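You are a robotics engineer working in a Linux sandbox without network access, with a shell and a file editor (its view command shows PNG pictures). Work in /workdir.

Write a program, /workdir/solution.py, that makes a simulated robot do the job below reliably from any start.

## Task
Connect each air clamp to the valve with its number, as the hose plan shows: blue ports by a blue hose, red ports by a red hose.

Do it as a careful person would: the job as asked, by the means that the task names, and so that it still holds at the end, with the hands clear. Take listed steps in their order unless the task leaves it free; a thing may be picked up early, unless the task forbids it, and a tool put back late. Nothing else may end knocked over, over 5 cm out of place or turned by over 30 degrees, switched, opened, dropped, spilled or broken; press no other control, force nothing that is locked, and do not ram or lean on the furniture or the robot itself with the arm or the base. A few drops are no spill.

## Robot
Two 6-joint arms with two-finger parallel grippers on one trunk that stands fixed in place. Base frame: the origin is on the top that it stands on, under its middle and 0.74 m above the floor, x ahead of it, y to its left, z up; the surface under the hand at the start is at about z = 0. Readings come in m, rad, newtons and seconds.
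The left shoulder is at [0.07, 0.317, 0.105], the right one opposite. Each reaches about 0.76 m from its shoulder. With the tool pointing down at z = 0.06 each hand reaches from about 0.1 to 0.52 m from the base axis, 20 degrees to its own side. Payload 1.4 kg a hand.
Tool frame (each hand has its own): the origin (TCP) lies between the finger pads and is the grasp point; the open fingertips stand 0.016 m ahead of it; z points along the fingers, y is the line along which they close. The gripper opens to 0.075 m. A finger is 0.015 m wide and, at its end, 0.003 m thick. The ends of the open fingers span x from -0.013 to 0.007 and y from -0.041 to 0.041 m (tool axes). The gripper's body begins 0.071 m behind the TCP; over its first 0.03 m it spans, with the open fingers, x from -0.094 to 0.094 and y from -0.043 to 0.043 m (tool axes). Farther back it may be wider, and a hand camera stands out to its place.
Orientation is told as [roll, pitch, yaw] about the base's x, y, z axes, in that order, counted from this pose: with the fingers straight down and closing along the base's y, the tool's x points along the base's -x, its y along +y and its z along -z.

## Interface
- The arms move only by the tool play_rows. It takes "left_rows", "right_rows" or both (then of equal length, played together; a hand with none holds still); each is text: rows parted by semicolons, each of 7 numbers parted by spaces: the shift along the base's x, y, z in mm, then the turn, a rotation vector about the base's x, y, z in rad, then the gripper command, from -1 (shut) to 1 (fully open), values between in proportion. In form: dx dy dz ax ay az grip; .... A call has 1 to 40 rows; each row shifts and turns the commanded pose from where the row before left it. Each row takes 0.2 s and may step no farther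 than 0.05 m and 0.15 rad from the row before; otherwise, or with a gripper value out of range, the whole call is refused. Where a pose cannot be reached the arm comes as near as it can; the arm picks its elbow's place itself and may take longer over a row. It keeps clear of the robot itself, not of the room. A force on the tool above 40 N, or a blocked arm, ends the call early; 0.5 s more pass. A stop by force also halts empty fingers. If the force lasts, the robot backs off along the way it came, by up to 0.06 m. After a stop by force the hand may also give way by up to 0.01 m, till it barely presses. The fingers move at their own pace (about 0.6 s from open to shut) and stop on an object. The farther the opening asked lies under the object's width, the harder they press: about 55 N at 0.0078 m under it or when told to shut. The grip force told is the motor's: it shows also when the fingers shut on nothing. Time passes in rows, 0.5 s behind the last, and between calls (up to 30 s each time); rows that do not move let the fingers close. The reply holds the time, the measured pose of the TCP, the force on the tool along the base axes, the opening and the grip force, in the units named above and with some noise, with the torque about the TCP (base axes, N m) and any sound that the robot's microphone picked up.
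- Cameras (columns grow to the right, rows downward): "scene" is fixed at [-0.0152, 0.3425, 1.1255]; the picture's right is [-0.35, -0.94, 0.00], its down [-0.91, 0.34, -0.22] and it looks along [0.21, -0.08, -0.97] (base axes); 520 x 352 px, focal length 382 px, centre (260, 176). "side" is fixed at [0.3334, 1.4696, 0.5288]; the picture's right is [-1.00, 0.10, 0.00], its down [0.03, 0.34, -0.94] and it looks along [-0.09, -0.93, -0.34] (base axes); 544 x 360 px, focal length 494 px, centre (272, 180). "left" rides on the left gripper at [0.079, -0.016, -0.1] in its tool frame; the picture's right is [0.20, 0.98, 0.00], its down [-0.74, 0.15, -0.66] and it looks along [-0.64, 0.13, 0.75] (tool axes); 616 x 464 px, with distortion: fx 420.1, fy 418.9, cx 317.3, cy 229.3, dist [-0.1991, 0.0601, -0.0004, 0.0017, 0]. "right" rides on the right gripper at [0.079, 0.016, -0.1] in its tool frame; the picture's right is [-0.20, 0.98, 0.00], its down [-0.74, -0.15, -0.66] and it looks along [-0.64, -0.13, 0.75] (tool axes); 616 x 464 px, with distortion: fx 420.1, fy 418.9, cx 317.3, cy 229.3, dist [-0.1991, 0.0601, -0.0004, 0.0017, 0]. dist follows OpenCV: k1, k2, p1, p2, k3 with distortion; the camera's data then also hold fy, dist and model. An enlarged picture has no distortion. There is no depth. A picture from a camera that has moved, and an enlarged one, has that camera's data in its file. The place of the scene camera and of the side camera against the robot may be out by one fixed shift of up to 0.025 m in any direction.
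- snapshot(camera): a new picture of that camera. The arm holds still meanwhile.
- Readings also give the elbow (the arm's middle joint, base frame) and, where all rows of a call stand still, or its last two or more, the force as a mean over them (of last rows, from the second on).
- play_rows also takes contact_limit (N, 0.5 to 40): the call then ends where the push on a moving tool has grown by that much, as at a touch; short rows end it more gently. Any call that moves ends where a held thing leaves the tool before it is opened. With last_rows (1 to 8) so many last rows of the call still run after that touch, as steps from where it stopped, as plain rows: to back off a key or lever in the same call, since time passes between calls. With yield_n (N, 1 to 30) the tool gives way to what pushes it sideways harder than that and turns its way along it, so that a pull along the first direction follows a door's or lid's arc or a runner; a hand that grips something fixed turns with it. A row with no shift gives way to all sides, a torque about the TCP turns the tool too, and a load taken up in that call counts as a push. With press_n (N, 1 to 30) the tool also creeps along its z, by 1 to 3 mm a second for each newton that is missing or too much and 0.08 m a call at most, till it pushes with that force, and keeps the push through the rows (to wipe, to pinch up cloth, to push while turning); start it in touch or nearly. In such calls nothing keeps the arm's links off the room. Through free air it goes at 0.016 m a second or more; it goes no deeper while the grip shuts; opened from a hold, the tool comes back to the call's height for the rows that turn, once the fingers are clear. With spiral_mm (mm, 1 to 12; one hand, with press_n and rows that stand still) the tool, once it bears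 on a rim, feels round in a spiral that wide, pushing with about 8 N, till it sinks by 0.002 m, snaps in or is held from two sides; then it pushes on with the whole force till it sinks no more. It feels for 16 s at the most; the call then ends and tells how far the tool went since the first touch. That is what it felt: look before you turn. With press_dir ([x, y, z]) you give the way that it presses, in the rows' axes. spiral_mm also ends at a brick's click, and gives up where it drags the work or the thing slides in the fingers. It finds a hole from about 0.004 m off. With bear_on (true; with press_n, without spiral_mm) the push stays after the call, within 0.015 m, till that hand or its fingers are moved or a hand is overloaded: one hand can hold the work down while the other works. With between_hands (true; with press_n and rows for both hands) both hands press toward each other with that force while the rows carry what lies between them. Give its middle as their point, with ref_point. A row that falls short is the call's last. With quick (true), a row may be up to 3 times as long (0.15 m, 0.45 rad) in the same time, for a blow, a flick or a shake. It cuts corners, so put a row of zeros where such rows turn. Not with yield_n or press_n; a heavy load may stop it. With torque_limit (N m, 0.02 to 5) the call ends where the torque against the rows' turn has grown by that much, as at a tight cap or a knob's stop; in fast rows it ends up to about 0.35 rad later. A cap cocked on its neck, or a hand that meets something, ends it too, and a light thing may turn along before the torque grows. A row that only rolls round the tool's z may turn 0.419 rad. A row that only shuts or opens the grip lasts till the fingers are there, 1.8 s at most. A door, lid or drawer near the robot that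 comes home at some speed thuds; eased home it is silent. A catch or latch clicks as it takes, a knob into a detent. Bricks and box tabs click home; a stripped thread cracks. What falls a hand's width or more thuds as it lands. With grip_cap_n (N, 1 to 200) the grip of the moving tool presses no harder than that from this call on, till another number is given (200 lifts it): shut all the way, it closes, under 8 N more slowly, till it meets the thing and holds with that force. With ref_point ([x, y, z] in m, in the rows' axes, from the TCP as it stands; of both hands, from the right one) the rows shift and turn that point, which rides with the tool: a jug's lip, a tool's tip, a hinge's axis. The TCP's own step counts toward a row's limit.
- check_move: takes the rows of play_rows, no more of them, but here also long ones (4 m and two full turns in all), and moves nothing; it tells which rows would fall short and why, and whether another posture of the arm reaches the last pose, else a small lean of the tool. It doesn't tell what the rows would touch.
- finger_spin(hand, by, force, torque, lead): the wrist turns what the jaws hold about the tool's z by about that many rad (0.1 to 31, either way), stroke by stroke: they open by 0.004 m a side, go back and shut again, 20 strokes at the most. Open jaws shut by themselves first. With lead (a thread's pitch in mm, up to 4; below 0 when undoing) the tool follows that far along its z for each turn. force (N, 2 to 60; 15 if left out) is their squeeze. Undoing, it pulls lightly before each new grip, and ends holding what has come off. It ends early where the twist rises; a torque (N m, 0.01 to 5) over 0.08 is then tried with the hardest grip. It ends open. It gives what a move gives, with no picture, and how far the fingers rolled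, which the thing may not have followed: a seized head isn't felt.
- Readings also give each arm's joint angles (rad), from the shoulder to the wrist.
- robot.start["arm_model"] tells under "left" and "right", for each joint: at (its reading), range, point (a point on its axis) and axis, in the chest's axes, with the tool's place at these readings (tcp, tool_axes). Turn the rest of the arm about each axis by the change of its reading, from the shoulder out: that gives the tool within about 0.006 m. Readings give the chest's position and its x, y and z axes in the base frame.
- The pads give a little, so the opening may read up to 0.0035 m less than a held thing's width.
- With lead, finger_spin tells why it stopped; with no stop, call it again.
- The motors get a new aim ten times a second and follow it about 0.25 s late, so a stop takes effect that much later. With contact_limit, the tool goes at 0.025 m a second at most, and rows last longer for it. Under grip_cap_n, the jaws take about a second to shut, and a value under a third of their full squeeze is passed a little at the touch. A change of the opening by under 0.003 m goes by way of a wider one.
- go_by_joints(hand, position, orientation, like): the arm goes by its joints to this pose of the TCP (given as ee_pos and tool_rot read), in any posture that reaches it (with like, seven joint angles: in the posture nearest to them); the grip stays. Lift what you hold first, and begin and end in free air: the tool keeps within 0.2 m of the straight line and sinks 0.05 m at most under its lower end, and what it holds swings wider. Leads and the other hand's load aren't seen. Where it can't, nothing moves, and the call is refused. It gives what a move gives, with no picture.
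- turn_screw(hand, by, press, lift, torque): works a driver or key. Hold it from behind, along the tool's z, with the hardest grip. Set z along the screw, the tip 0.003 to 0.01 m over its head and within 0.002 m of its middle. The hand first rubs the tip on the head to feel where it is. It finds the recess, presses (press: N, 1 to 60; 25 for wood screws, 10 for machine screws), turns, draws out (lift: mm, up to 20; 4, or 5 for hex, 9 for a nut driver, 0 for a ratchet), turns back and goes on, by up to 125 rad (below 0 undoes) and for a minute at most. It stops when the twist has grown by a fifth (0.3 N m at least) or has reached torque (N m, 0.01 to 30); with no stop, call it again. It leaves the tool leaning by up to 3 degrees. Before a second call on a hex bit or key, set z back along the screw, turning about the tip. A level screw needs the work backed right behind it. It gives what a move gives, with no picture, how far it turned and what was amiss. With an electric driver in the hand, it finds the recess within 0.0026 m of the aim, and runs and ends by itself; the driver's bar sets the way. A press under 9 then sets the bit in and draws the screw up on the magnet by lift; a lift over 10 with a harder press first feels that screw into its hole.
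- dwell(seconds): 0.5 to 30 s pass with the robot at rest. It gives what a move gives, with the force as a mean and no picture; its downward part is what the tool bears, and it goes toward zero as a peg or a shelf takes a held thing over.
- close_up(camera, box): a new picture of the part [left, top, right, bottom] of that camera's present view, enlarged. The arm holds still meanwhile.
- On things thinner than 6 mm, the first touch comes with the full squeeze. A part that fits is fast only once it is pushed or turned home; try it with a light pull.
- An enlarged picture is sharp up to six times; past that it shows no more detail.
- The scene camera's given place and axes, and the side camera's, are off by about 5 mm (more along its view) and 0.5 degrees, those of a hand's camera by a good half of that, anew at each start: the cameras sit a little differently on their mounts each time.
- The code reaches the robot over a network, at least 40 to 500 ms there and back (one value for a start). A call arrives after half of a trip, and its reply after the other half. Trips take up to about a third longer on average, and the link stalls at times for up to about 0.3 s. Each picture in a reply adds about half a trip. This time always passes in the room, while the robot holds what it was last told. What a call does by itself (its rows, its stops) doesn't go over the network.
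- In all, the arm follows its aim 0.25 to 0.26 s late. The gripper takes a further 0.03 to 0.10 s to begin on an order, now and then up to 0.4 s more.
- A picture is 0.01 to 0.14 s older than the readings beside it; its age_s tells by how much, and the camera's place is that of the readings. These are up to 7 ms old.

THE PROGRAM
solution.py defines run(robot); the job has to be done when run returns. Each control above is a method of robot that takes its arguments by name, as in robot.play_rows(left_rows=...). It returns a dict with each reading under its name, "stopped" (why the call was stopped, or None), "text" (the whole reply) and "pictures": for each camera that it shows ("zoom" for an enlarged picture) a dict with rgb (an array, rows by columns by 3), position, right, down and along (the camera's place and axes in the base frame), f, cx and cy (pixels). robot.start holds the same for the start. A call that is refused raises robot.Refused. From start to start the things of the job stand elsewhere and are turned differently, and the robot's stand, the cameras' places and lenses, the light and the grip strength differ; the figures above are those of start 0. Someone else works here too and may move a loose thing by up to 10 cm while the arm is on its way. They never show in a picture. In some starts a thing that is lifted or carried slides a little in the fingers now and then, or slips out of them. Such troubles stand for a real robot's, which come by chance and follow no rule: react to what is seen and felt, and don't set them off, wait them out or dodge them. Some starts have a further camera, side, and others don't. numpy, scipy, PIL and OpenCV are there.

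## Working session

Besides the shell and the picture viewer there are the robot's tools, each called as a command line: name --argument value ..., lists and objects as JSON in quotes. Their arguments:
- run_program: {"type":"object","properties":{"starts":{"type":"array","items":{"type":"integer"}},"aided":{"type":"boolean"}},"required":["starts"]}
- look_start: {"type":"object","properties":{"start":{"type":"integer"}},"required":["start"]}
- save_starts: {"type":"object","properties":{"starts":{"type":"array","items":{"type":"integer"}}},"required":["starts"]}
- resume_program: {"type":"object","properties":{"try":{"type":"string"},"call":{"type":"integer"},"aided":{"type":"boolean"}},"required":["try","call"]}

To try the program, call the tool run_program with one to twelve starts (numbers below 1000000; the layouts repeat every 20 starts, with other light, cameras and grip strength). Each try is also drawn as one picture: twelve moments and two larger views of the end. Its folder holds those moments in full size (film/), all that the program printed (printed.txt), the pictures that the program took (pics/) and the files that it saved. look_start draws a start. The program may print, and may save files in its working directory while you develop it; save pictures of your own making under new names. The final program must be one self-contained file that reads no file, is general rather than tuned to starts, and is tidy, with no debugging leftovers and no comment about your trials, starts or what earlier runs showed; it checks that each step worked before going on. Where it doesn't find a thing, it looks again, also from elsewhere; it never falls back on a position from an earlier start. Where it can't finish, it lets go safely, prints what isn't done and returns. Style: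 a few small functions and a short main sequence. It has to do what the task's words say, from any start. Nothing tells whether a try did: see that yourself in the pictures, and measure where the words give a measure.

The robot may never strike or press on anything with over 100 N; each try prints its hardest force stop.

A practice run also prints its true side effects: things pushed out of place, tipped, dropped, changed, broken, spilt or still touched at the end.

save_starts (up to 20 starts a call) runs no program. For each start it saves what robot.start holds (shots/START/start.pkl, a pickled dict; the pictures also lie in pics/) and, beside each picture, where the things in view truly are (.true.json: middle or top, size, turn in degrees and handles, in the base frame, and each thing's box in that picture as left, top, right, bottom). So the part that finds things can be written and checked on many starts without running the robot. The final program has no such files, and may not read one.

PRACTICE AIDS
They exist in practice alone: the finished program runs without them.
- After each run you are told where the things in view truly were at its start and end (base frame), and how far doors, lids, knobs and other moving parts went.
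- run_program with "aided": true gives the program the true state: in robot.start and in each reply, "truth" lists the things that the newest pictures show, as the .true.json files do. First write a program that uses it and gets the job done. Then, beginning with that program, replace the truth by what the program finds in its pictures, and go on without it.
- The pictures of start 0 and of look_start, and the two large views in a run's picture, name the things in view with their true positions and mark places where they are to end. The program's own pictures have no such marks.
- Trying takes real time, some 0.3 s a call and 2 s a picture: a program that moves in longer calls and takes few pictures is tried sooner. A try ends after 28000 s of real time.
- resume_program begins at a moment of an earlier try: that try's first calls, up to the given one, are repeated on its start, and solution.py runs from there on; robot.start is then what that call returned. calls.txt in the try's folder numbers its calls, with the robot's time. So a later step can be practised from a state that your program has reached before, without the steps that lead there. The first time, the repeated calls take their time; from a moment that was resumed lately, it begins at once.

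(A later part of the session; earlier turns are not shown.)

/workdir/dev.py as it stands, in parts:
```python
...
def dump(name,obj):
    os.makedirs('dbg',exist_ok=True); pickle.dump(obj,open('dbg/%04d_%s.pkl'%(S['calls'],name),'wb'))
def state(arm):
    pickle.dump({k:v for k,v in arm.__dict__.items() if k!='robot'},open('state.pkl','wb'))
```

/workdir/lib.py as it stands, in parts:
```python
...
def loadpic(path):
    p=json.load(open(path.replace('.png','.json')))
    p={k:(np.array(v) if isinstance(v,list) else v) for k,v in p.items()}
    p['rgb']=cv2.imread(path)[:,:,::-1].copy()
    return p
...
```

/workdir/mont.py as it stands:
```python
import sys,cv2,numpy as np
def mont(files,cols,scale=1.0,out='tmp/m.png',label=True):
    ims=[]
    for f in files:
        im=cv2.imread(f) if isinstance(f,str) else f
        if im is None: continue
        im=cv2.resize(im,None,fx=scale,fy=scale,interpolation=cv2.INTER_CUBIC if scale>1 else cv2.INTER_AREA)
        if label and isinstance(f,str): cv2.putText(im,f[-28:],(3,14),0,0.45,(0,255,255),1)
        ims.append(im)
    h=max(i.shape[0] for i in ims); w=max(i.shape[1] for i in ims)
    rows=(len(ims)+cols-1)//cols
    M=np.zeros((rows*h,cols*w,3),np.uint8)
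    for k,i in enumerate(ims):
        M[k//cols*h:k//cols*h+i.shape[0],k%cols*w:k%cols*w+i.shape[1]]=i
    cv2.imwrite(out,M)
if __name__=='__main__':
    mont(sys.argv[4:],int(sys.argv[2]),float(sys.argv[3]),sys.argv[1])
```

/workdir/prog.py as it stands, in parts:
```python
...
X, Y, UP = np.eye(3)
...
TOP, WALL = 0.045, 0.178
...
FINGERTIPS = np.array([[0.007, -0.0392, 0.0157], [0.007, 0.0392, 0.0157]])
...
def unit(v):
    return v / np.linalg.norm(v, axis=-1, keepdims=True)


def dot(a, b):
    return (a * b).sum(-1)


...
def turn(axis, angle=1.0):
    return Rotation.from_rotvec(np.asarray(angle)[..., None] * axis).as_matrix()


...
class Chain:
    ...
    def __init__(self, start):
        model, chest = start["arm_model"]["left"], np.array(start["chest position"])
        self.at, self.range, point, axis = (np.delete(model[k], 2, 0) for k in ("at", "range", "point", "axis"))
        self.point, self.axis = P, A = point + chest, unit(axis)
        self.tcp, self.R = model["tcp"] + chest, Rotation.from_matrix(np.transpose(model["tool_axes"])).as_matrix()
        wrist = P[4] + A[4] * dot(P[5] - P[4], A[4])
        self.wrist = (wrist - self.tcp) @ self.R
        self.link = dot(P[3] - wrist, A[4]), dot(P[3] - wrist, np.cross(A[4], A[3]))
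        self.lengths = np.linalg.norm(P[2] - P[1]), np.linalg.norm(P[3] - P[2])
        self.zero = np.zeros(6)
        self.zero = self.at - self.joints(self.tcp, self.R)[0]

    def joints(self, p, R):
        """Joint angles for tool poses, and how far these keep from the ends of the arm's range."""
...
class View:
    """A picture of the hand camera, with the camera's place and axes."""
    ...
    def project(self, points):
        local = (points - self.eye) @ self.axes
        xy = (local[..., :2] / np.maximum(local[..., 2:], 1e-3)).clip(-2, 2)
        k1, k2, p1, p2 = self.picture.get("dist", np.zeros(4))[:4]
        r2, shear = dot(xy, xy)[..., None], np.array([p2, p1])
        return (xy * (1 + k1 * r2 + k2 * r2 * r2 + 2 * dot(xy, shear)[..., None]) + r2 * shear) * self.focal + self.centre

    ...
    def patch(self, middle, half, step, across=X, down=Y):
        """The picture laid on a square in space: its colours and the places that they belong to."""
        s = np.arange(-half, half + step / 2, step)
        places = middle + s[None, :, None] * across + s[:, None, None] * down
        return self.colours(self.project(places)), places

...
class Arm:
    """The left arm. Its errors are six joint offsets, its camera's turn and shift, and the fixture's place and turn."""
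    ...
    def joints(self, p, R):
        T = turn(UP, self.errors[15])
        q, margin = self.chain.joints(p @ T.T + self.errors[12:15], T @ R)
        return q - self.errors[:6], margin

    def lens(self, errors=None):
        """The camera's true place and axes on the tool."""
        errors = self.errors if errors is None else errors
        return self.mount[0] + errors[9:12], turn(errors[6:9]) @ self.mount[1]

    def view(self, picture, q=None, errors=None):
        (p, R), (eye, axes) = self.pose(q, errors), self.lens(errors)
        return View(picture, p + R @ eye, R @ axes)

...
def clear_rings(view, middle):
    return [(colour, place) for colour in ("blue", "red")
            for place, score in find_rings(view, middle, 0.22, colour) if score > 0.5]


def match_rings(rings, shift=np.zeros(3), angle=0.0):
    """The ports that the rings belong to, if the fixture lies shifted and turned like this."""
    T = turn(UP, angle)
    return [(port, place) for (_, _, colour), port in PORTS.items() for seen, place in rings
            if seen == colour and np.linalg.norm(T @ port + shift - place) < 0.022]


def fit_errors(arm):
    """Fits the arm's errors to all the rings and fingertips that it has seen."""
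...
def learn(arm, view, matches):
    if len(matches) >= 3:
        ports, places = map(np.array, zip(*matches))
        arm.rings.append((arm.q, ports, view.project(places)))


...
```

run_program --starts '[0,8]' --aided true

```text
start 0: the program crashed; ended at 24 s after 12 calls; force stops 0; side effects: none; picture: runs/013_start0/film.png
truly, at the start (base frame, m): blue clamp hose middle [0.164, 0.512, 0.003]; blue hose plug middle [0.128, 0.403, 0.007], turned 172.0 degrees; blue hose plug middle [0.168, 0.398, 0.007], turned 172.0 degrees; red clamp hose middle [0.336, 0.607, 0.003]; red hose plug middle [0.293, 0.501, 0.007], turned 165.0 degrees; red hose plug middle [0.333, 0.493, 0.007], turned 169.0 degrees; blue clamp hose middle [0.402, 0.596, 0.003]; blue hose plug middle [0.386, 0.484, 0.007], turned 178.0 degrees; blue hose plug middle [0.424, 0.482, 0.007], turned -177.0 degrees; red clamp hose middle [0.52, 0.646, 0.003]; red hose plug middle [0.472, 0.542, 0.007], turned 165.0 degrees; red hose plug middle [0.511, 0.532, 0.007], turned 165.0 degrees; blue clamp hose middle [0.209, -0.124, 0.003]; blue hose plug middle [0.162, -0.021, 0.007], turned 16.0 degrees; blue hose plug middle [0.2, -0.008, 0.007], turned 15.0 degrees; red clamp hose middle [0.294, -0.137, 0.003]
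truly, at the end (base frame, m): blue clamp hose middle [0.164, 0.512, 0.003]; blue hose plug middle [0.128, 0.403, 0.007], turned 172.0 degrees; blue hose plug middle [0.168, 0.398, 0.007], turned 172.0 degrees; red clamp hose middle [0.336, 0.607, 0.003]; red hose plug middle [0.293, 0.501, 0.007], turned 165.0 degrees; red hose plug middle [0.333, 0.493, 0.007], turned 169.0 degrees; blue clamp hose middle [0.402, 0.596, 0.003]; blue hose plug middle [0.386, 0.484, 0.007], turned 178.0 degrees; blue hose plug middle [0.424, 0.482, 0.007], turned -177.0 degrees; red clamp hose middle [0.52, 0.646, 0.003]; red hose plug middle [0.472, 0.542, 0.007], turned 165.0 degrees; red hose plug middle [0.511, 0.532, 0.007], turned 165.0 degrees; blue clamp hose middle [0.209, -0.124, 0.003]; blue hose plug middle [0.162, -0.021, 0.007], turned 16.0 degrees; blue hose plug middle [0.2, -0.008, 0.007], turned 15.0 degrees; red clamp hose middle [0.294, -0.137, 0.003]
Traceback (most recent call last):
  File "solution.py", line 387, in run
    dev.state(arm)
    ~~~~~~~~~^^^^^
  File "/workdir/dev.py", line 25, in state
    pickle.dump({k:v for k,v in arm.__dict__.items() if k!='robot'},open('state.pkl','wb'))
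    ~~~~~~~~~~~^^^^^^^^^^^^^^^^^^^^^^^^^^^^^^^^^^^^^^^^^^^^^^^^^^^^^^^^^^^^^^^^^^^^^^^^^^^^
_pickle.PicklingError: Can't pickle <class '<run_path>.Chain'>: import of module '<run_path>' failed

start 8: the program crashed; ended at 23 s after 12 calls; force stops 0; side effects: none; picture: runs/013_start8/film.png
truly, at the start (base frame, m): blue clamp hose middle [0.273, 0.594, 0.003]; blue hose plug middle [0.195, 0.509, 0.007], turned 149.0 degrees; blue hose plug middle [0.229, 0.488, 0.007], turned 147.0 degrees; red clamp hose middle [0.304, 0.635, 0.005]; red hose plug middle [0.3, 0.516, 0.007], turned -174.0 degrees; red hose plug middle [0.352, 0.534, 0.007], turned -170.0 degrees; blue clamp hose middle [0.418, 0.603, 0.003]; blue hose plug middle [0.398, 0.49, 0.007], turned 180.0 degrees; blue hose plug middle [0.438, 0.49, 0.007], turned 180.0 degrees; red clamp hose middle [0.566, 0.632, 0.003]; red hose plug middle [0.533, 0.522, 0.007], turned 174.0 degrees; red hose plug middle [0.573, 0.517, 0.007], turned 174.0 degrees; blue clamp hose middle [0.202, -0.119, 0.003]; blue hose plug middle [0.177, -0.007, 0.007], turned 3.0 degrees; blue hose plug middle [0.217, -0.006, 0.007], turned 3.0 degrees; red clamp hose middle [0.32, -0.1, 0.003]
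truly, at the end (base frame, m): blue clamp hose middle [0.273, 0.594, 0.003]; blue hose plug middle [0.195, 0.509, 0.007], turned 149.0 degrees; blue hose plug middle [0.229, 0.488, 0.007], turned 147.0 degrees; red clamp hose middle [0.304, 0.635, 0.005]; red hose plug middle [0.3, 0.516, 0.007], turned -174.0 degrees; red hose plug middle [0.352, 0.534, 0.007], turned -170.0 degrees; blue clamp hose middle [0.418, 0.603, 0.003]; blue hose plug middle [0.398, 0.49, 0.007], turned 180.0 degrees; blue hose plug middle [0.438, 0.49, 0.007], turned 180.0 degrees; red clamp hose middle [0.566, 0.632, 0.003]; red hose plug middle [0.533, 0.522, 0.007], turned 174.0 degrees; red hose plug middle [0.573, 0.517, 0.007], turned 174.0 degrees; blue clamp hose middle [0.202, -0.119, 0.003]; blue hose plug middle [0.177, -0.007, 0.007], turned 3.0 degrees; blue hose plug middle [0.217, -0.006, 0.007], turned 3.0 degrees; red clamp hose middle [0.32, -0.1, 0.003]
Traceback (most recent call last):
  File "solution.py", line 387, in run
    dev.state(arm)
    ~~~~~~~~~^^^^^
  File "/workdir/dev.py", line 25, in state
    pickle.dump({k:v for k,v in arm.__dict__.items() if k!='robot'},open('state.pkl','wb'))
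    ~~~~~~~~~~~^^^^^^^^^^^^^^^^^^^^^^^^^^^^^^^^^^^^^^^^^^^^^^^^^^^^^^^^^^^^^^^^^^^^^^^^^^^^
_pickle.PicklingError: Can't pickle <class '<run_path>.Chain'>: import of module '<run_path>' failed
```

```bash
cd /workdir; cut -c1-220 runs/013_start0/log.txt; cat runs/013_start0/calls.txt | cut -c1-100 | tail -5; cat > build.sh <<'EOF'
#!/bin/bash
# build.sh [final]
cd /workdir
cat src/*.py > prog.py
if [ "$1" = final ]; then grep -v '#D$' prog.py > solution.py
else (echo "import sys; sys.path.insert(0,'/workdir')"; echo "from ${1:-prog} import run") > solution.py; fi
python3 -c "import prog"
EOF
./build.sh
```

```text
   1    3.1    . 12 p [150.2 277.7 190.6] h165 b-30 F [-0.2, 0.4, 0.4] w74.9 g0   
   2    3.1 errors [-0.   -0.93 -0.35 -0.88  1.01 -0.59 -0.04 -0.03  0.02] [  0.4  -0.    0.6 362.4 253.7   1.1   8.5] rms 0.12 [14]
   3    8.6    . 17 p [-55.7 122.9 168.8] h270 b19 F [-1.0, -0.9, -0.8] w74.9 g0   
   4    8.6 errors [-0.   -0.32 -0.86 -1.02  1.13 -0.46 -0.01  0.01  0.  ] [  1.9   0.7   1.1 363.7 255.2   1.8  11.3] rms 0.13 [14, 6]
   5   12.6    . 10 p [-67.9  35.8 142. ] h225 b-20 F [-0.1, -0.3, 0.6] w74.9 g0   
   6   12.6 errors [-0.    0.16 -1.   -0.8   0.48 -0.84 -0.45 -0.41  0.02] [  3.2   0.6   1.2 362.4 252.9   1.4   4.3] rms 0.27 [14, 6, 7]
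   7   16.4    . 8 p [ 19.8 -10.  141.1] h181 b-20 F [-0.9, -0.1, -1.4] w74.9 g0   
   8   16.4 errors [-0.    0.43 -0.55 -1.3   0.88 -1.59  0.16 -0.55  0.03] [  6.1   0.8   2.1 361.9 251.7  -2.8  -9.5] rms 0.63 [14, 6, 7, 8]
   9   20.0    . 8 p [-77.2 -53.4 142.7] h135 b-20 F [1.9, -0.1, 0.5] w74.9 g0   
  10   20.0 errors [-0.   -0.07  0.78 -2.01  1.05 -1.43  0.31 -0.79  0.03] [  6.9   0.4  -0.1 359.7 251.7  -4.5  -6.2] rms 0.73 [14, 6, 7, 8, 8]
  11   23.7    . 9 p [-41.3 -81.4 160.6] h90 b-0 F [2.0, -0.4, 1.4] w74.9 g0   
  12   23.7 errors [ 0.   -0.39  1.12 -2.17  0.82 -1.48  0.01 -0.53 -0.22] [  4.3  -0.5   0.3 360.  251.3  -4.5  -1.7] rms 1.08 [14, 6, 7, 8, 8, 7]
  12   23.7 gain [1.03 1.   1.  ] [40.2 39.2 36. ]
8 16.5 s snapshot
9 20.0 s play_rows
10 20.2 s snapshot
11 23.7 s play_rows
12 23.9 s snapshot
```

run_program --starts '[8]' --aided true

```text
start 8: the program ran to its end; ended at 53 s after 32 calls; force stops 0; side effects: none; picture: runs/014_start8/film.png
truly, at the start (base frame, m): blue clamp hose middle [0.273, 0.594, 0.003]; blue hose plug middle [0.195, 0.509, 0.007], turned 149.0 degrees; blue hose plug middle [0.229, 0.488, 0.007], turned 147.0 degrees; red clamp hose middle [0.304, 0.635, 0.005]; red hose plug middle [0.3, 0.516, 0.007], turned -174.0 degrees; red hose plug middle [0.352, 0.534, 0.007], turned -170.0 degrees; blue clamp hose middle [0.418, 0.603, 0.003]; blue hose plug middle [0.398, 0.49, 0.007], turned 180.0 degrees; blue hose plug middle [0.438, 0.49, 0.007], turned 180.0 degrees; red clamp hose middle [0.566, 0.632, 0.003]; red hose plug middle [0.533, 0.522, 0.007], turned 174.0 degrees; red hose plug middle [0.573, 0.517, 0.007], turned 174.0 degrees; blue clamp hose middle [0.202, -0.119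, 0.003]; blue hose plug middle [0.177, -0.007, 0.007], turned 3.0 degrees; blue hose plug middle [0.217, -0.006, 0.007], turned 3.0 degrees; red clamp hose middle [0.32, -0.1, 0.003]
truly, at the end (base frame, m): blue clamp hose middle [0.273, 0.594, 0.003]; blue hose plug middle [0.195, 0.509, 0.007], turned 149.0 degrees; blue hose plug middle [0.229, 0.488, 0.007], turned 147.0 degrees; red clamp hose middle [0.304, 0.635, 0.005]; red hose plug middle [0.3, 0.516, 0.007], turned -174.0 degrees; red hose plug middle [0.352, 0.534, 0.007], turned -170.0 degrees; blue clamp hose middle [0.418, 0.603, 0.003]; blue hose plug middle [0.398, 0.49, 0.007], turned 180.0 degrees; blue hose plug middle [0.438, 0.49, 0.007], turned 180.0 degrees; red clamp hose middle [0.566, 0.632, 0.003]; red hose plug middle [0.533, 0.522, 0.007], turned 174.0 degrees; red hose plug middle [0.573, 0.517, 0.007], turned 174.0 degrees; blue clamp hose middle [0.202, -0.119, 0.003]; blue hose plug middle [0.177, -0.007, 0.007], turned 3.0 degrees; blue hose plug middle [0.217, -0.006, 0.007], turned 3.0 degrees; red clamp hose middle [0.32, -0.1, 0.003]
```

```bash
cd /workdir; grep errors runs/014_start8/log.txt | tail -1; python3 mont.py tmp/a.png 4 0.75 $(ls runs/014_start8/pics/*left.png | grep -v /000_ | head -16)
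```

```text
  12   23.5 errors [ 0.   -0.31  0.79 -0.51  2.16  3.51 -0.09 -0.51 -0.42] [ -2.7   0.1   1.7 354.9 251.5  -2.7   7.9] rms 1.19 [15, 5, 7, 7, 9, 7]
```

View /workdir/tmp/a.png

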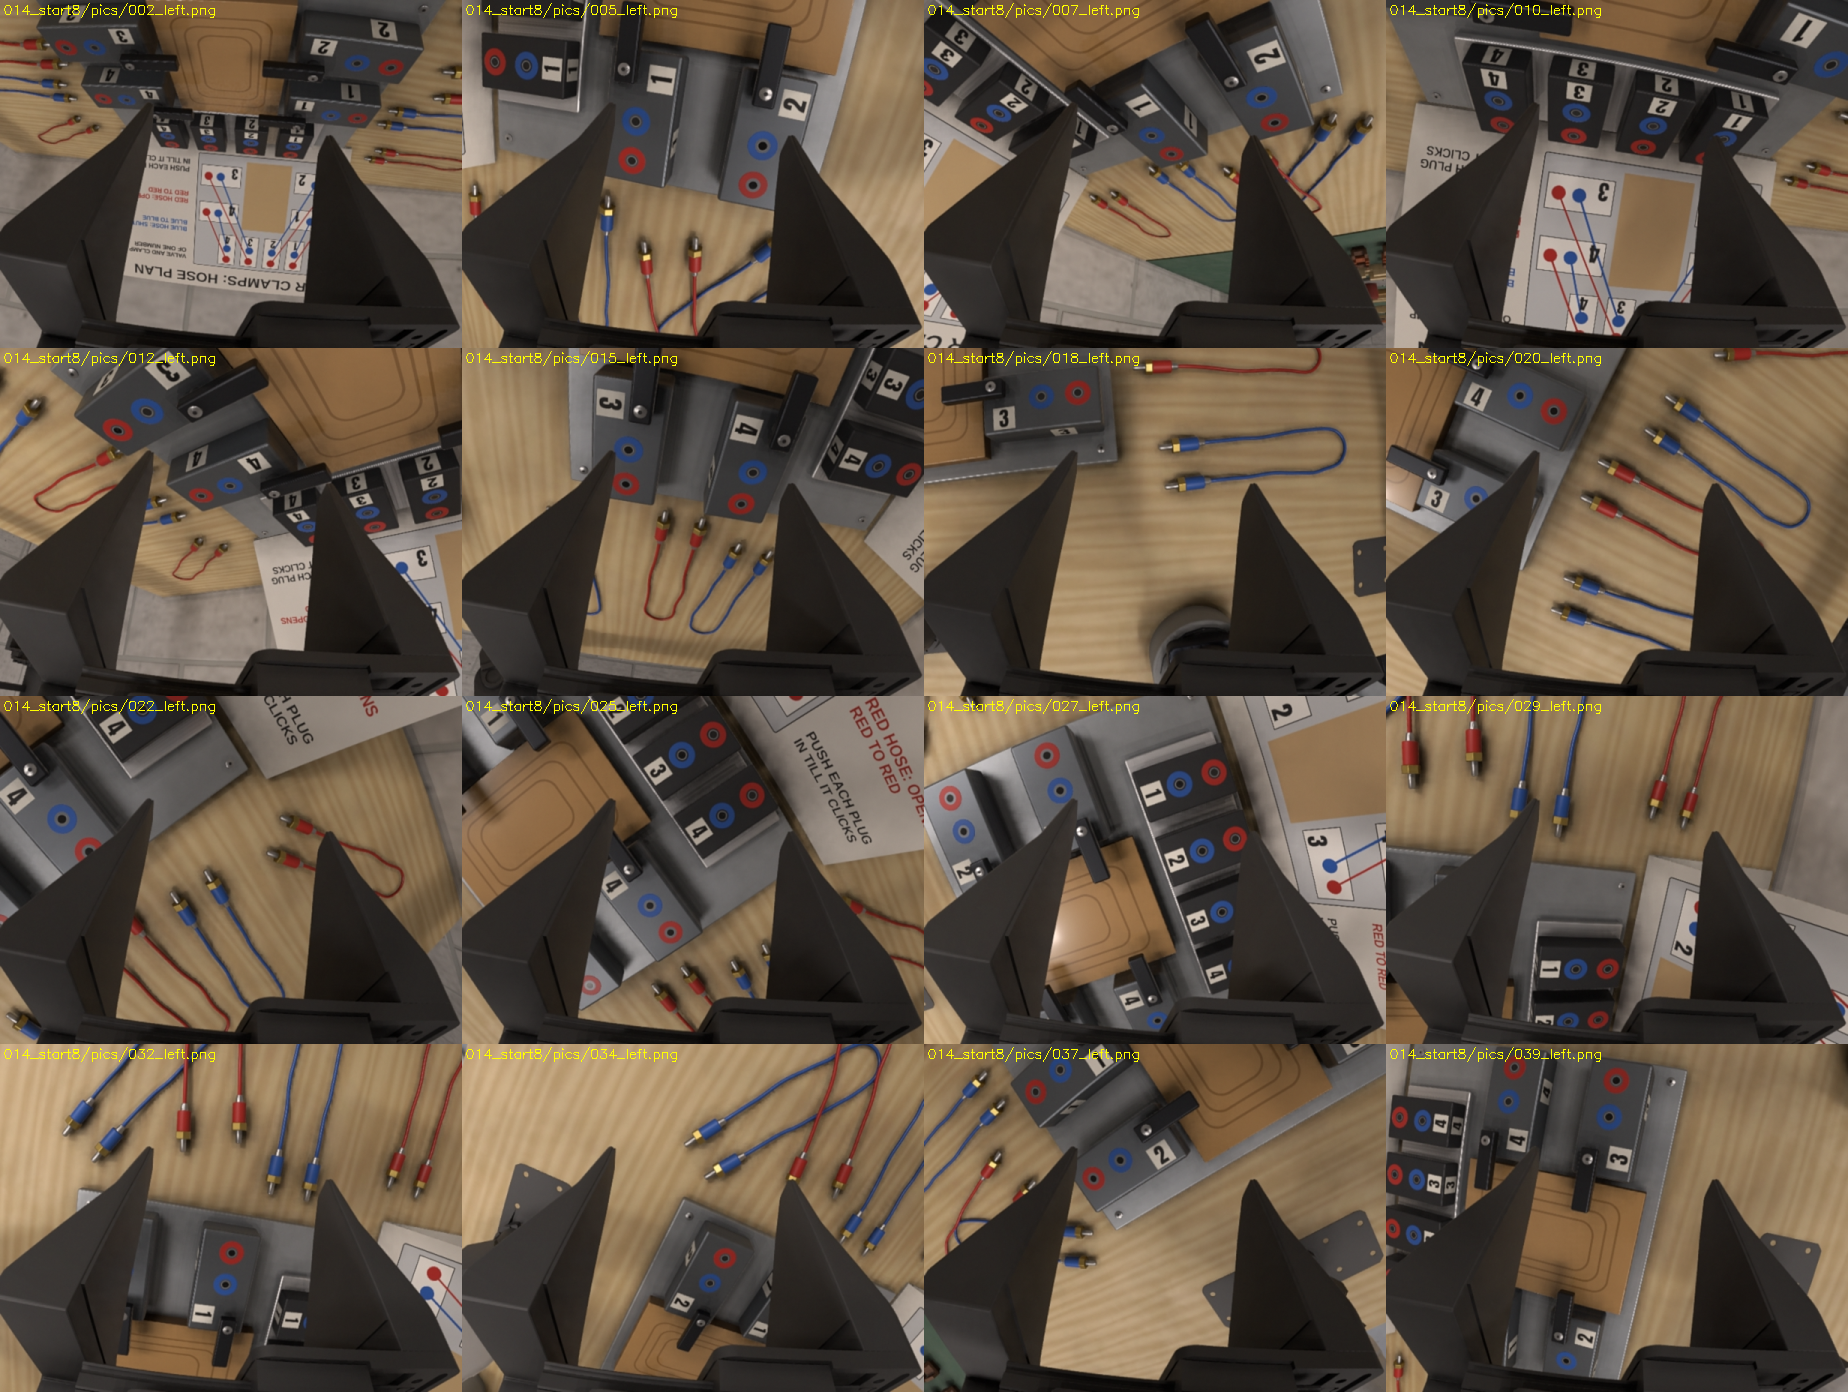

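```bash
cd /workdir; cat > t2.py <<'EOF'
from prog import *
import pickle,glob,lib,dev
dev.log=lambda *a:None
d='runs/014_start8'
arm=Arm.__new__(Arm); arm.__dict__.update(pickle.load(open(d+'/state.pkl','rb')))
views=[]
for f in sorted(glob.glob(d+'/pics/*left.png'))[1:]:
    p=lib.loadpic(f); A=np.stack([p[k] for k in('right','down','along')],1); R=A@arm.mount[1].T; U,_,V=np.linalg.svd(R); R=U@V
    q=arm.chain.joints(p['position']-R@arm.mount[0],R)[0]; p['rgb']=p['rgb']*arm.gain; views.append((p,q))
def rep():
    print('  ',np.degrees(arm.errors[:9]),arm.errors[9:]*1000)
arm.rings=[]; ok=[]
for p,q in views:
    v=arm.view(p,q); arm.q=q; m=match_rings(clear_rings(v,TOP*UP)); learn(arm,v,m)
    if m: print(len(m),np.mean([b-a for a,b in m],0)*1000,np.std([b-a for a,b in m],0)*1000)
rep(); fit_errors(arm); rep()
for q,P,u in arm.rings: print(np.std(arm.view(arm.camera,q).project(P)-u).round(2),end=' ')
pickle.dump((arm.rings,arm.tips,arm.errors),open('tmp/r8.pkl','wb'))
ims=[]
for z in(0.045,0.012):
    st=[]
    for p,q in views[6:]:
        v=arm.view(p,q); rgb,pl=v.patch(z*UP+[0.02,0,0],0.23,0.0005)
        u=v.project(pl); w=unit(v.eye-pl)[...,2]*((u[...,1]<np.maximum(140,400-3*np.abs(u[...,0]-320)))&(u[...,1]>0)&(u[...,0]>0)&(u[...,0]<615)); st.append((w,rgb))
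    k=np.argmax([w for w,_ in st],0); im=np.take_along_axis(np.array([r for _,r in st]),k[None,...,None],0)[0].clip(0,255).astype(np.uint8)[:,:,::-1].copy()
    for t in np.arange(-0.2,0.25,0.05):
        c=int(round((t+0.21)/0.0005)); r=int(round((t+0.23)/0.0005)); im[:,c%921]=im[:,c%921]//2+[0,127,0]; im[r%921]=im[r%921]//2+[0,127,0]
        cv2.putText(im,'%.2f'%t,(c+2,12),0,0.4,(0,255,255)); cv2.putText(im,'%.2f'%t,(2,r-2),0,0.4,(0,255,255))
    ims.append(im)
cv2.imwrite('tmp/a.png',np.hstack(ims))
EOF
python3 t2.py
```

```text
11 [-0.62  0.35  0.  ] [1.39 1.12 0.  ]
6 [-0.84 -0.18  0.  ] [0.21 0.1  0.  ]
7 [-1.01 -0.25  0.  ] [0.38 0.59 0.  ]
7 [-0.37 -0.66  0.  ] [0.25 0.49 0.  ]
9 [ 0.67 -1.25  0.  ] [0.65 0.78 0.  ]
7 [0.84 0.1  0.  ] [0.42 0.22 0.  ]
2 [-1.75 -3.39  0.  ] [0.09 0.16 0.  ]
3 [ 1.43 -2.27  0.  ] [0.06 0.48 0.  ]
3 [ 2.27 -0.94  0.  ] [0.1  0.49 0.  ]
7 [ 1.46 -1.12  0.  ] [0.59 0.23 0.  ]
10 [ 2.07 -0.28  0.  ] [0.71 0.43 0.  ]
4 [1.48 1.22 0.  ] [0.23 0.65 0.  ]
2 [0.88 2.98 0.  ] [0.   0.05 0.  ]
2 [1.75 2.79 0.  ] [0.16 0.05 0.  ]
4 [3.42 0.67 0.  ] [0.31 0.18 0.  ]
11 [ 2.67 -2.7   0.  ] [0.7  0.32 0.  ]
   [ 0.   -0.31  0.79 -0.51  2.16  3.51 -0.09 -0.51 -0.42] [ -2.71   0.12   1.71 354.9  251.46  -2.69   7.92]
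   [ 0.   -0.17  0.08  0.49  2.27  3.78 -0.01 -0.98 -0.25] [ -2.26   0.28   2.93 353.57 251.64  -0.59   8.68]
1.11 0.65 0.97 0.67 1.15 0.84 0.62 1.41 0.74 0.57 0.4 0.37 0.35 
```

View /workdir/tmp/a.png

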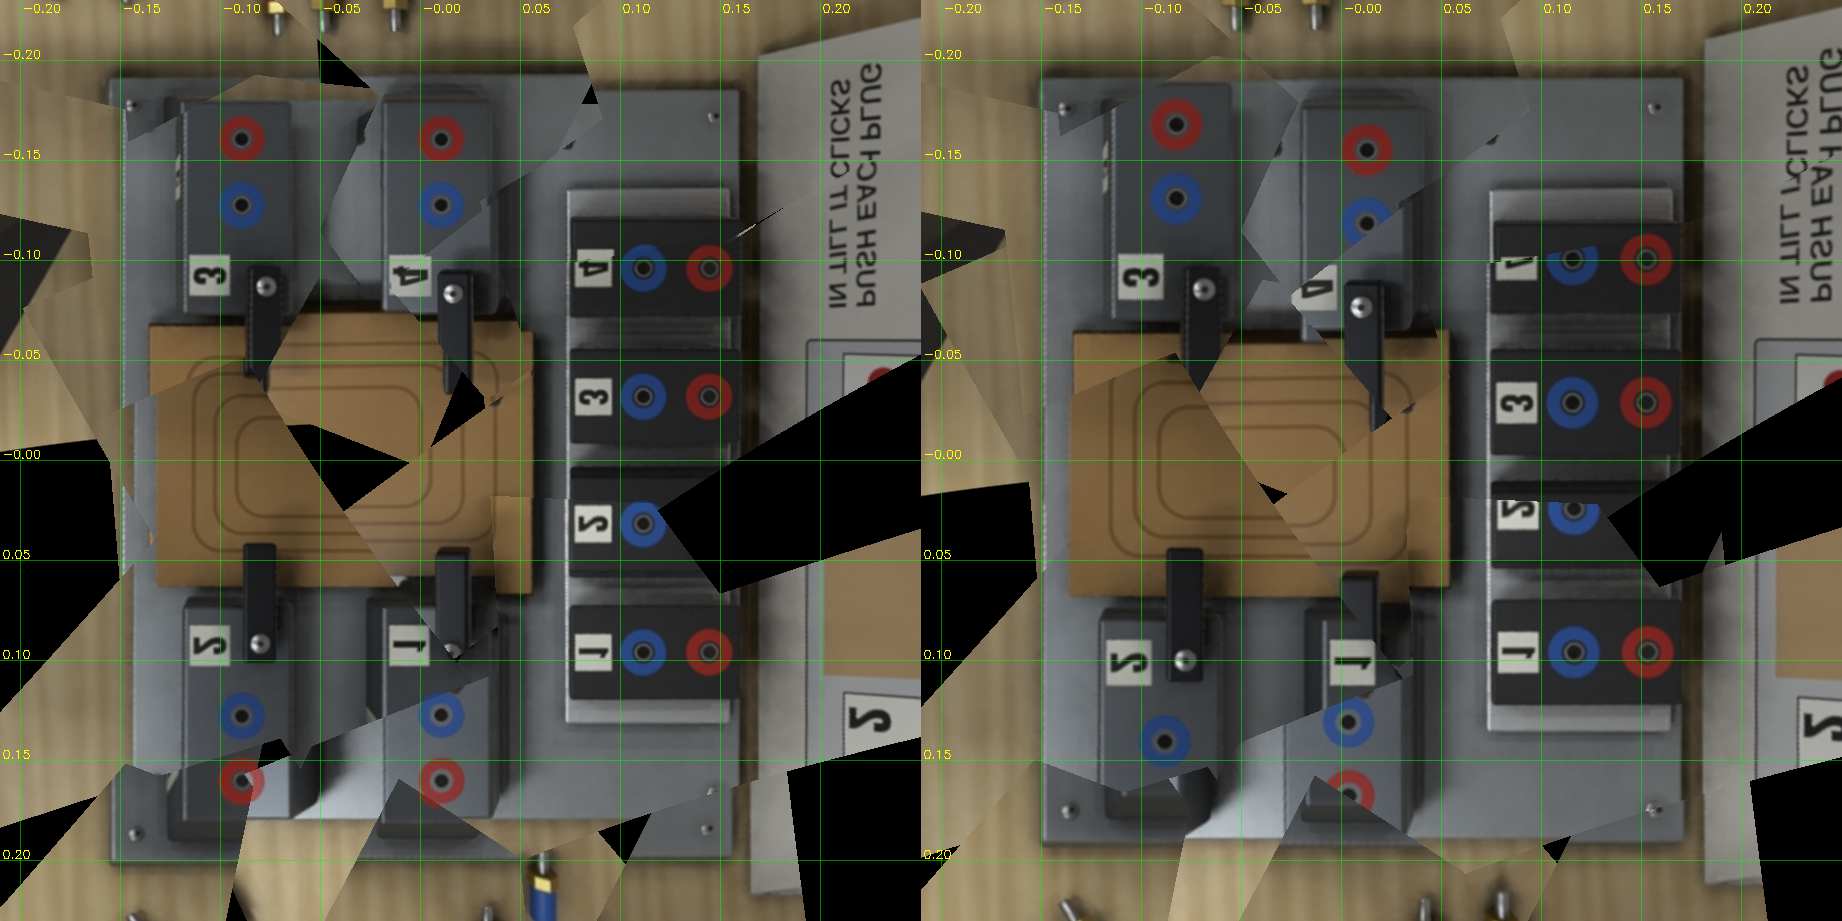

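```bash
cd /workdir; cat > t3.py <<'EOF'
from prog import *
import pickle,glob,lib,dev
d='runs/014_start8'
arm=Arm.__new__(Arm); arm.__dict__.update(pickle.load(open(d+'/state.pkl','rb')))
rings,tips,e0=pickle.load(open('tmp/r8.pkl','rb'))
def lever(q):
    K=arm.chain; R=np.eye(3); t=np.zeros(3); P=[];A=[]
    for i in range(6):
        P.append(R@K.point[i]+t); A.append(R@K.axis[i])
        Ri=turn(K.axis[i],q[i]-K.at[i]); t=R@(K.point[i]-Ri@K.point[i])+t; R=R@Ri
    c=R@(K.tcp-0.1*K.R[:,2]+0.01*K.R[:,0])+t
    P,A=np.array(P),np.array(A)
    return dot(A,np.cross(c-P,-UP))
L=[lever(q) for q,_,_ in rings]; print(np.array(L)*100); print(np.degrees([q for q,_,_ in rings]).round())
DQ=np.sign(np.diff([arm.chain.at]+[q for q,_,_ in rings],axis=0))
for name,s in dict(none=(0,0,0,0,0),sag=(1,0,0,0,0),sign=(0,1,0,0,0),back=(0,0,1,0,0),tilt=(0,0,0,1,0),gear=(0,0,0,0,1),sagback=(1,0,1,0,0),gearback=(0,0,1,0,1)).items():
    def res(x,parts=False):
        e=x[:16]; z=x[16:].reshape(5,6)*np.array(s)[:,None]
        px=[]
        for (q,P,u),l,dq in zip(rings,L,DQ):
            q2=q+z[0]*l*0.1+z[1]*np.tanh(l/0.01)*0.01+z[2]*dq*0.01+z[4]*0.01*(q-[0,0.7,1.3,1,1.57,0])
            px.append((arm.view(arm.camera,q2,e).project(P@turn(z[3,:3]*0.01*[1,1,0]).T)-u).ravel())
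        t=3*(View(arm.camera,*arm.lens(e)).project(FINGERTIPS)-tips).ravel()
        if parts: return np.std(np.concatenate(px)),t/3,z
        return np.concatenate([e[:6]/0.03,e[6:9]/0.006,e[9:12]/0.004,e[14:15]/0.005,x[16:],t*2]+[p*2 for p in px])
    x=least_squares(res,np.r_[e0,np.zeros(30)],x_scale=np.r_[np.full(16,0.01),np.ones(30)],max_nfev=10).x
    r,t,z=res(x,True)
    print(name,round(r,2),t,np.degrees(x[:9]),x[9:16]*1000,'\n     ',z[np.array(s)>0].ravel())
EOF
python3 t3.py
```

```text
[[ 0.    1.47 22.25  2.36 -0.14  0.01]
 [ 0.   20.49 20.92 -4.31  6.3  -1.31]
 [ 0.   17.54 24.54 -0.54  2.33 -0.05]
 [ 0.   24.94 24.91 -0.3   0.37 -0.03]
 [ 0.   17.35 25.12 -0.01 -1.02 -0.06]
 [ 0.   25.94 22.28 -2.71 -4.35 -0.15]
 [ 0.   34.65 27.71  2.79 -7.63 -0.09]
 [ 0.   39.32 27.54  2.65 -7.67  1.2 ]
 [ 0.   35.42 26.81  1.96 -7.76 -0.07]
 [ 0.   32.39 28.46  3.45 -7.42 -0.15]
 [ 0.   35.83 30.61  5.43 -6.98  1.28]
 [ 0.   10.33 27.7   4.79  6.68 -1.5 ]
 [ 0.   11.99 27.49  3.35  7.66 -1.48]]
[[   9.  -52.  118.   84.   87.   -5.]
 [ -36.   -1.  104.   80.   66.   47.]
 [   5.  -15.  113.   70.  102.   46.]
 [  11.    0.  101.   59.   92.    7.]
 [  23.  -17.  116.   62.   80.  -24.]
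 [  33.    8.   88.   84.   87.  -60.]
 [  63.   15.   79.   78.  118. -106.]
 [  47.   26.   68.   72.  118.  -92.]
 [  37.   19.   75.   81.  118. -102.]
 [  15.    9.   88.   76.  117. -111.]
 [ -12.   11.   89.   59.  114. -106.]
 [ -32.  -41.  120.   82.   73.   99.]
 [   5.  -36.  123.   76.   59.   93.]]
none 0.98 [ 0.62  0.03 -0.73 -0.26] [ 0.   -0.19  0.02  0.53  2.27  3.82 -0.   -0.94 -0.23] [ -2.33   0.28   2.82 353.64 251.66  -0.4    8.92] 
      []
sag 0.77 [ 0.46 -0.06 -0.92  0.04] [ 0.   -0.68 -1.4   0.76  2.41  3.92  0.08 -0.58 -0.29] [ -3.02   0.43   2.39 353.24 252.53   0.95  11.22] 
      [-0.    0.17  0.91 -0.2   0.45  0.8 ]
sign 0.8 [ 0.5  -0.19 -0.87 -0.15] [ 0.   -2.39  0.04  0.42  2.34  3.83  0.06 -0.95 -0.29] [ -2.33   0.37   2.83 354.22 251.98  -0.4   10.13] 
      [-0.    3.91  0.01  0.12 -0.18 -0.  ]
back 0.86 [ 0.53  0.08 -0.71 -0.12] [ 0.   -0.15 -0.11  0.63  2.22  3.81  0.06 -0.86 -0.22] [ -2.48   0.43   2.78 353.56 251.73  -0.31   9.36] 
      [-0.06  0.04  0.06 -0.06 -0.17 -0.11]
tilt 0.89 [ 0.59 -0.06 -0.68 -0.33] [ 0.    1.55 -0.34  0.58  2.26  3.85 -0.01 -0.94 -0.24] [ -2.37   0.26   2.86 352.42 251.91  -6.94   9.33] 
      [ 0.44  2.43  0.   -0.   -0.    0.  ]
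gear 0.83 [-0.08 -0.12  0.22 -0.14] [ 0.    0.08 -0.93  1.49  2.23  3.87  0.03 -0.67 -0.2 ] [ -3.34   0.45   3.29 354.   251.68   2.07   9.87] 
      [-0.29  0.59  0.31 -1.09 -0.63  0.03]
sagback 0.66 [ 0.39 -0.04 -0.77  0.04] [ 0.   -0.41 -2.08  1.04  2.36  3.89  0.09 -0.64 -0.27] [ -2.96   0.48   2.57 353.4  252.56   1.82  10.88] 
      [-0.    0.07  1.14 -0.4   0.24  0.42 -0.06 -0.1  -0.08 -0.01 -0.16 -0.08]
gearback 0.66 [-0.14 -0.2   0.07 -0.01] [ 0.    0.12 -0.93  1.78  2.21  3.88  0.04 -0.65 -0.26] [ -3.37   0.42   3.24 352.7  252.02   2.4   10.58] 
      [ 0.02  0.07  0.1  -0.03 -0.18 -0.01 -0.13  0.97  0.17 -1.24 -0.67 -0.04]
```

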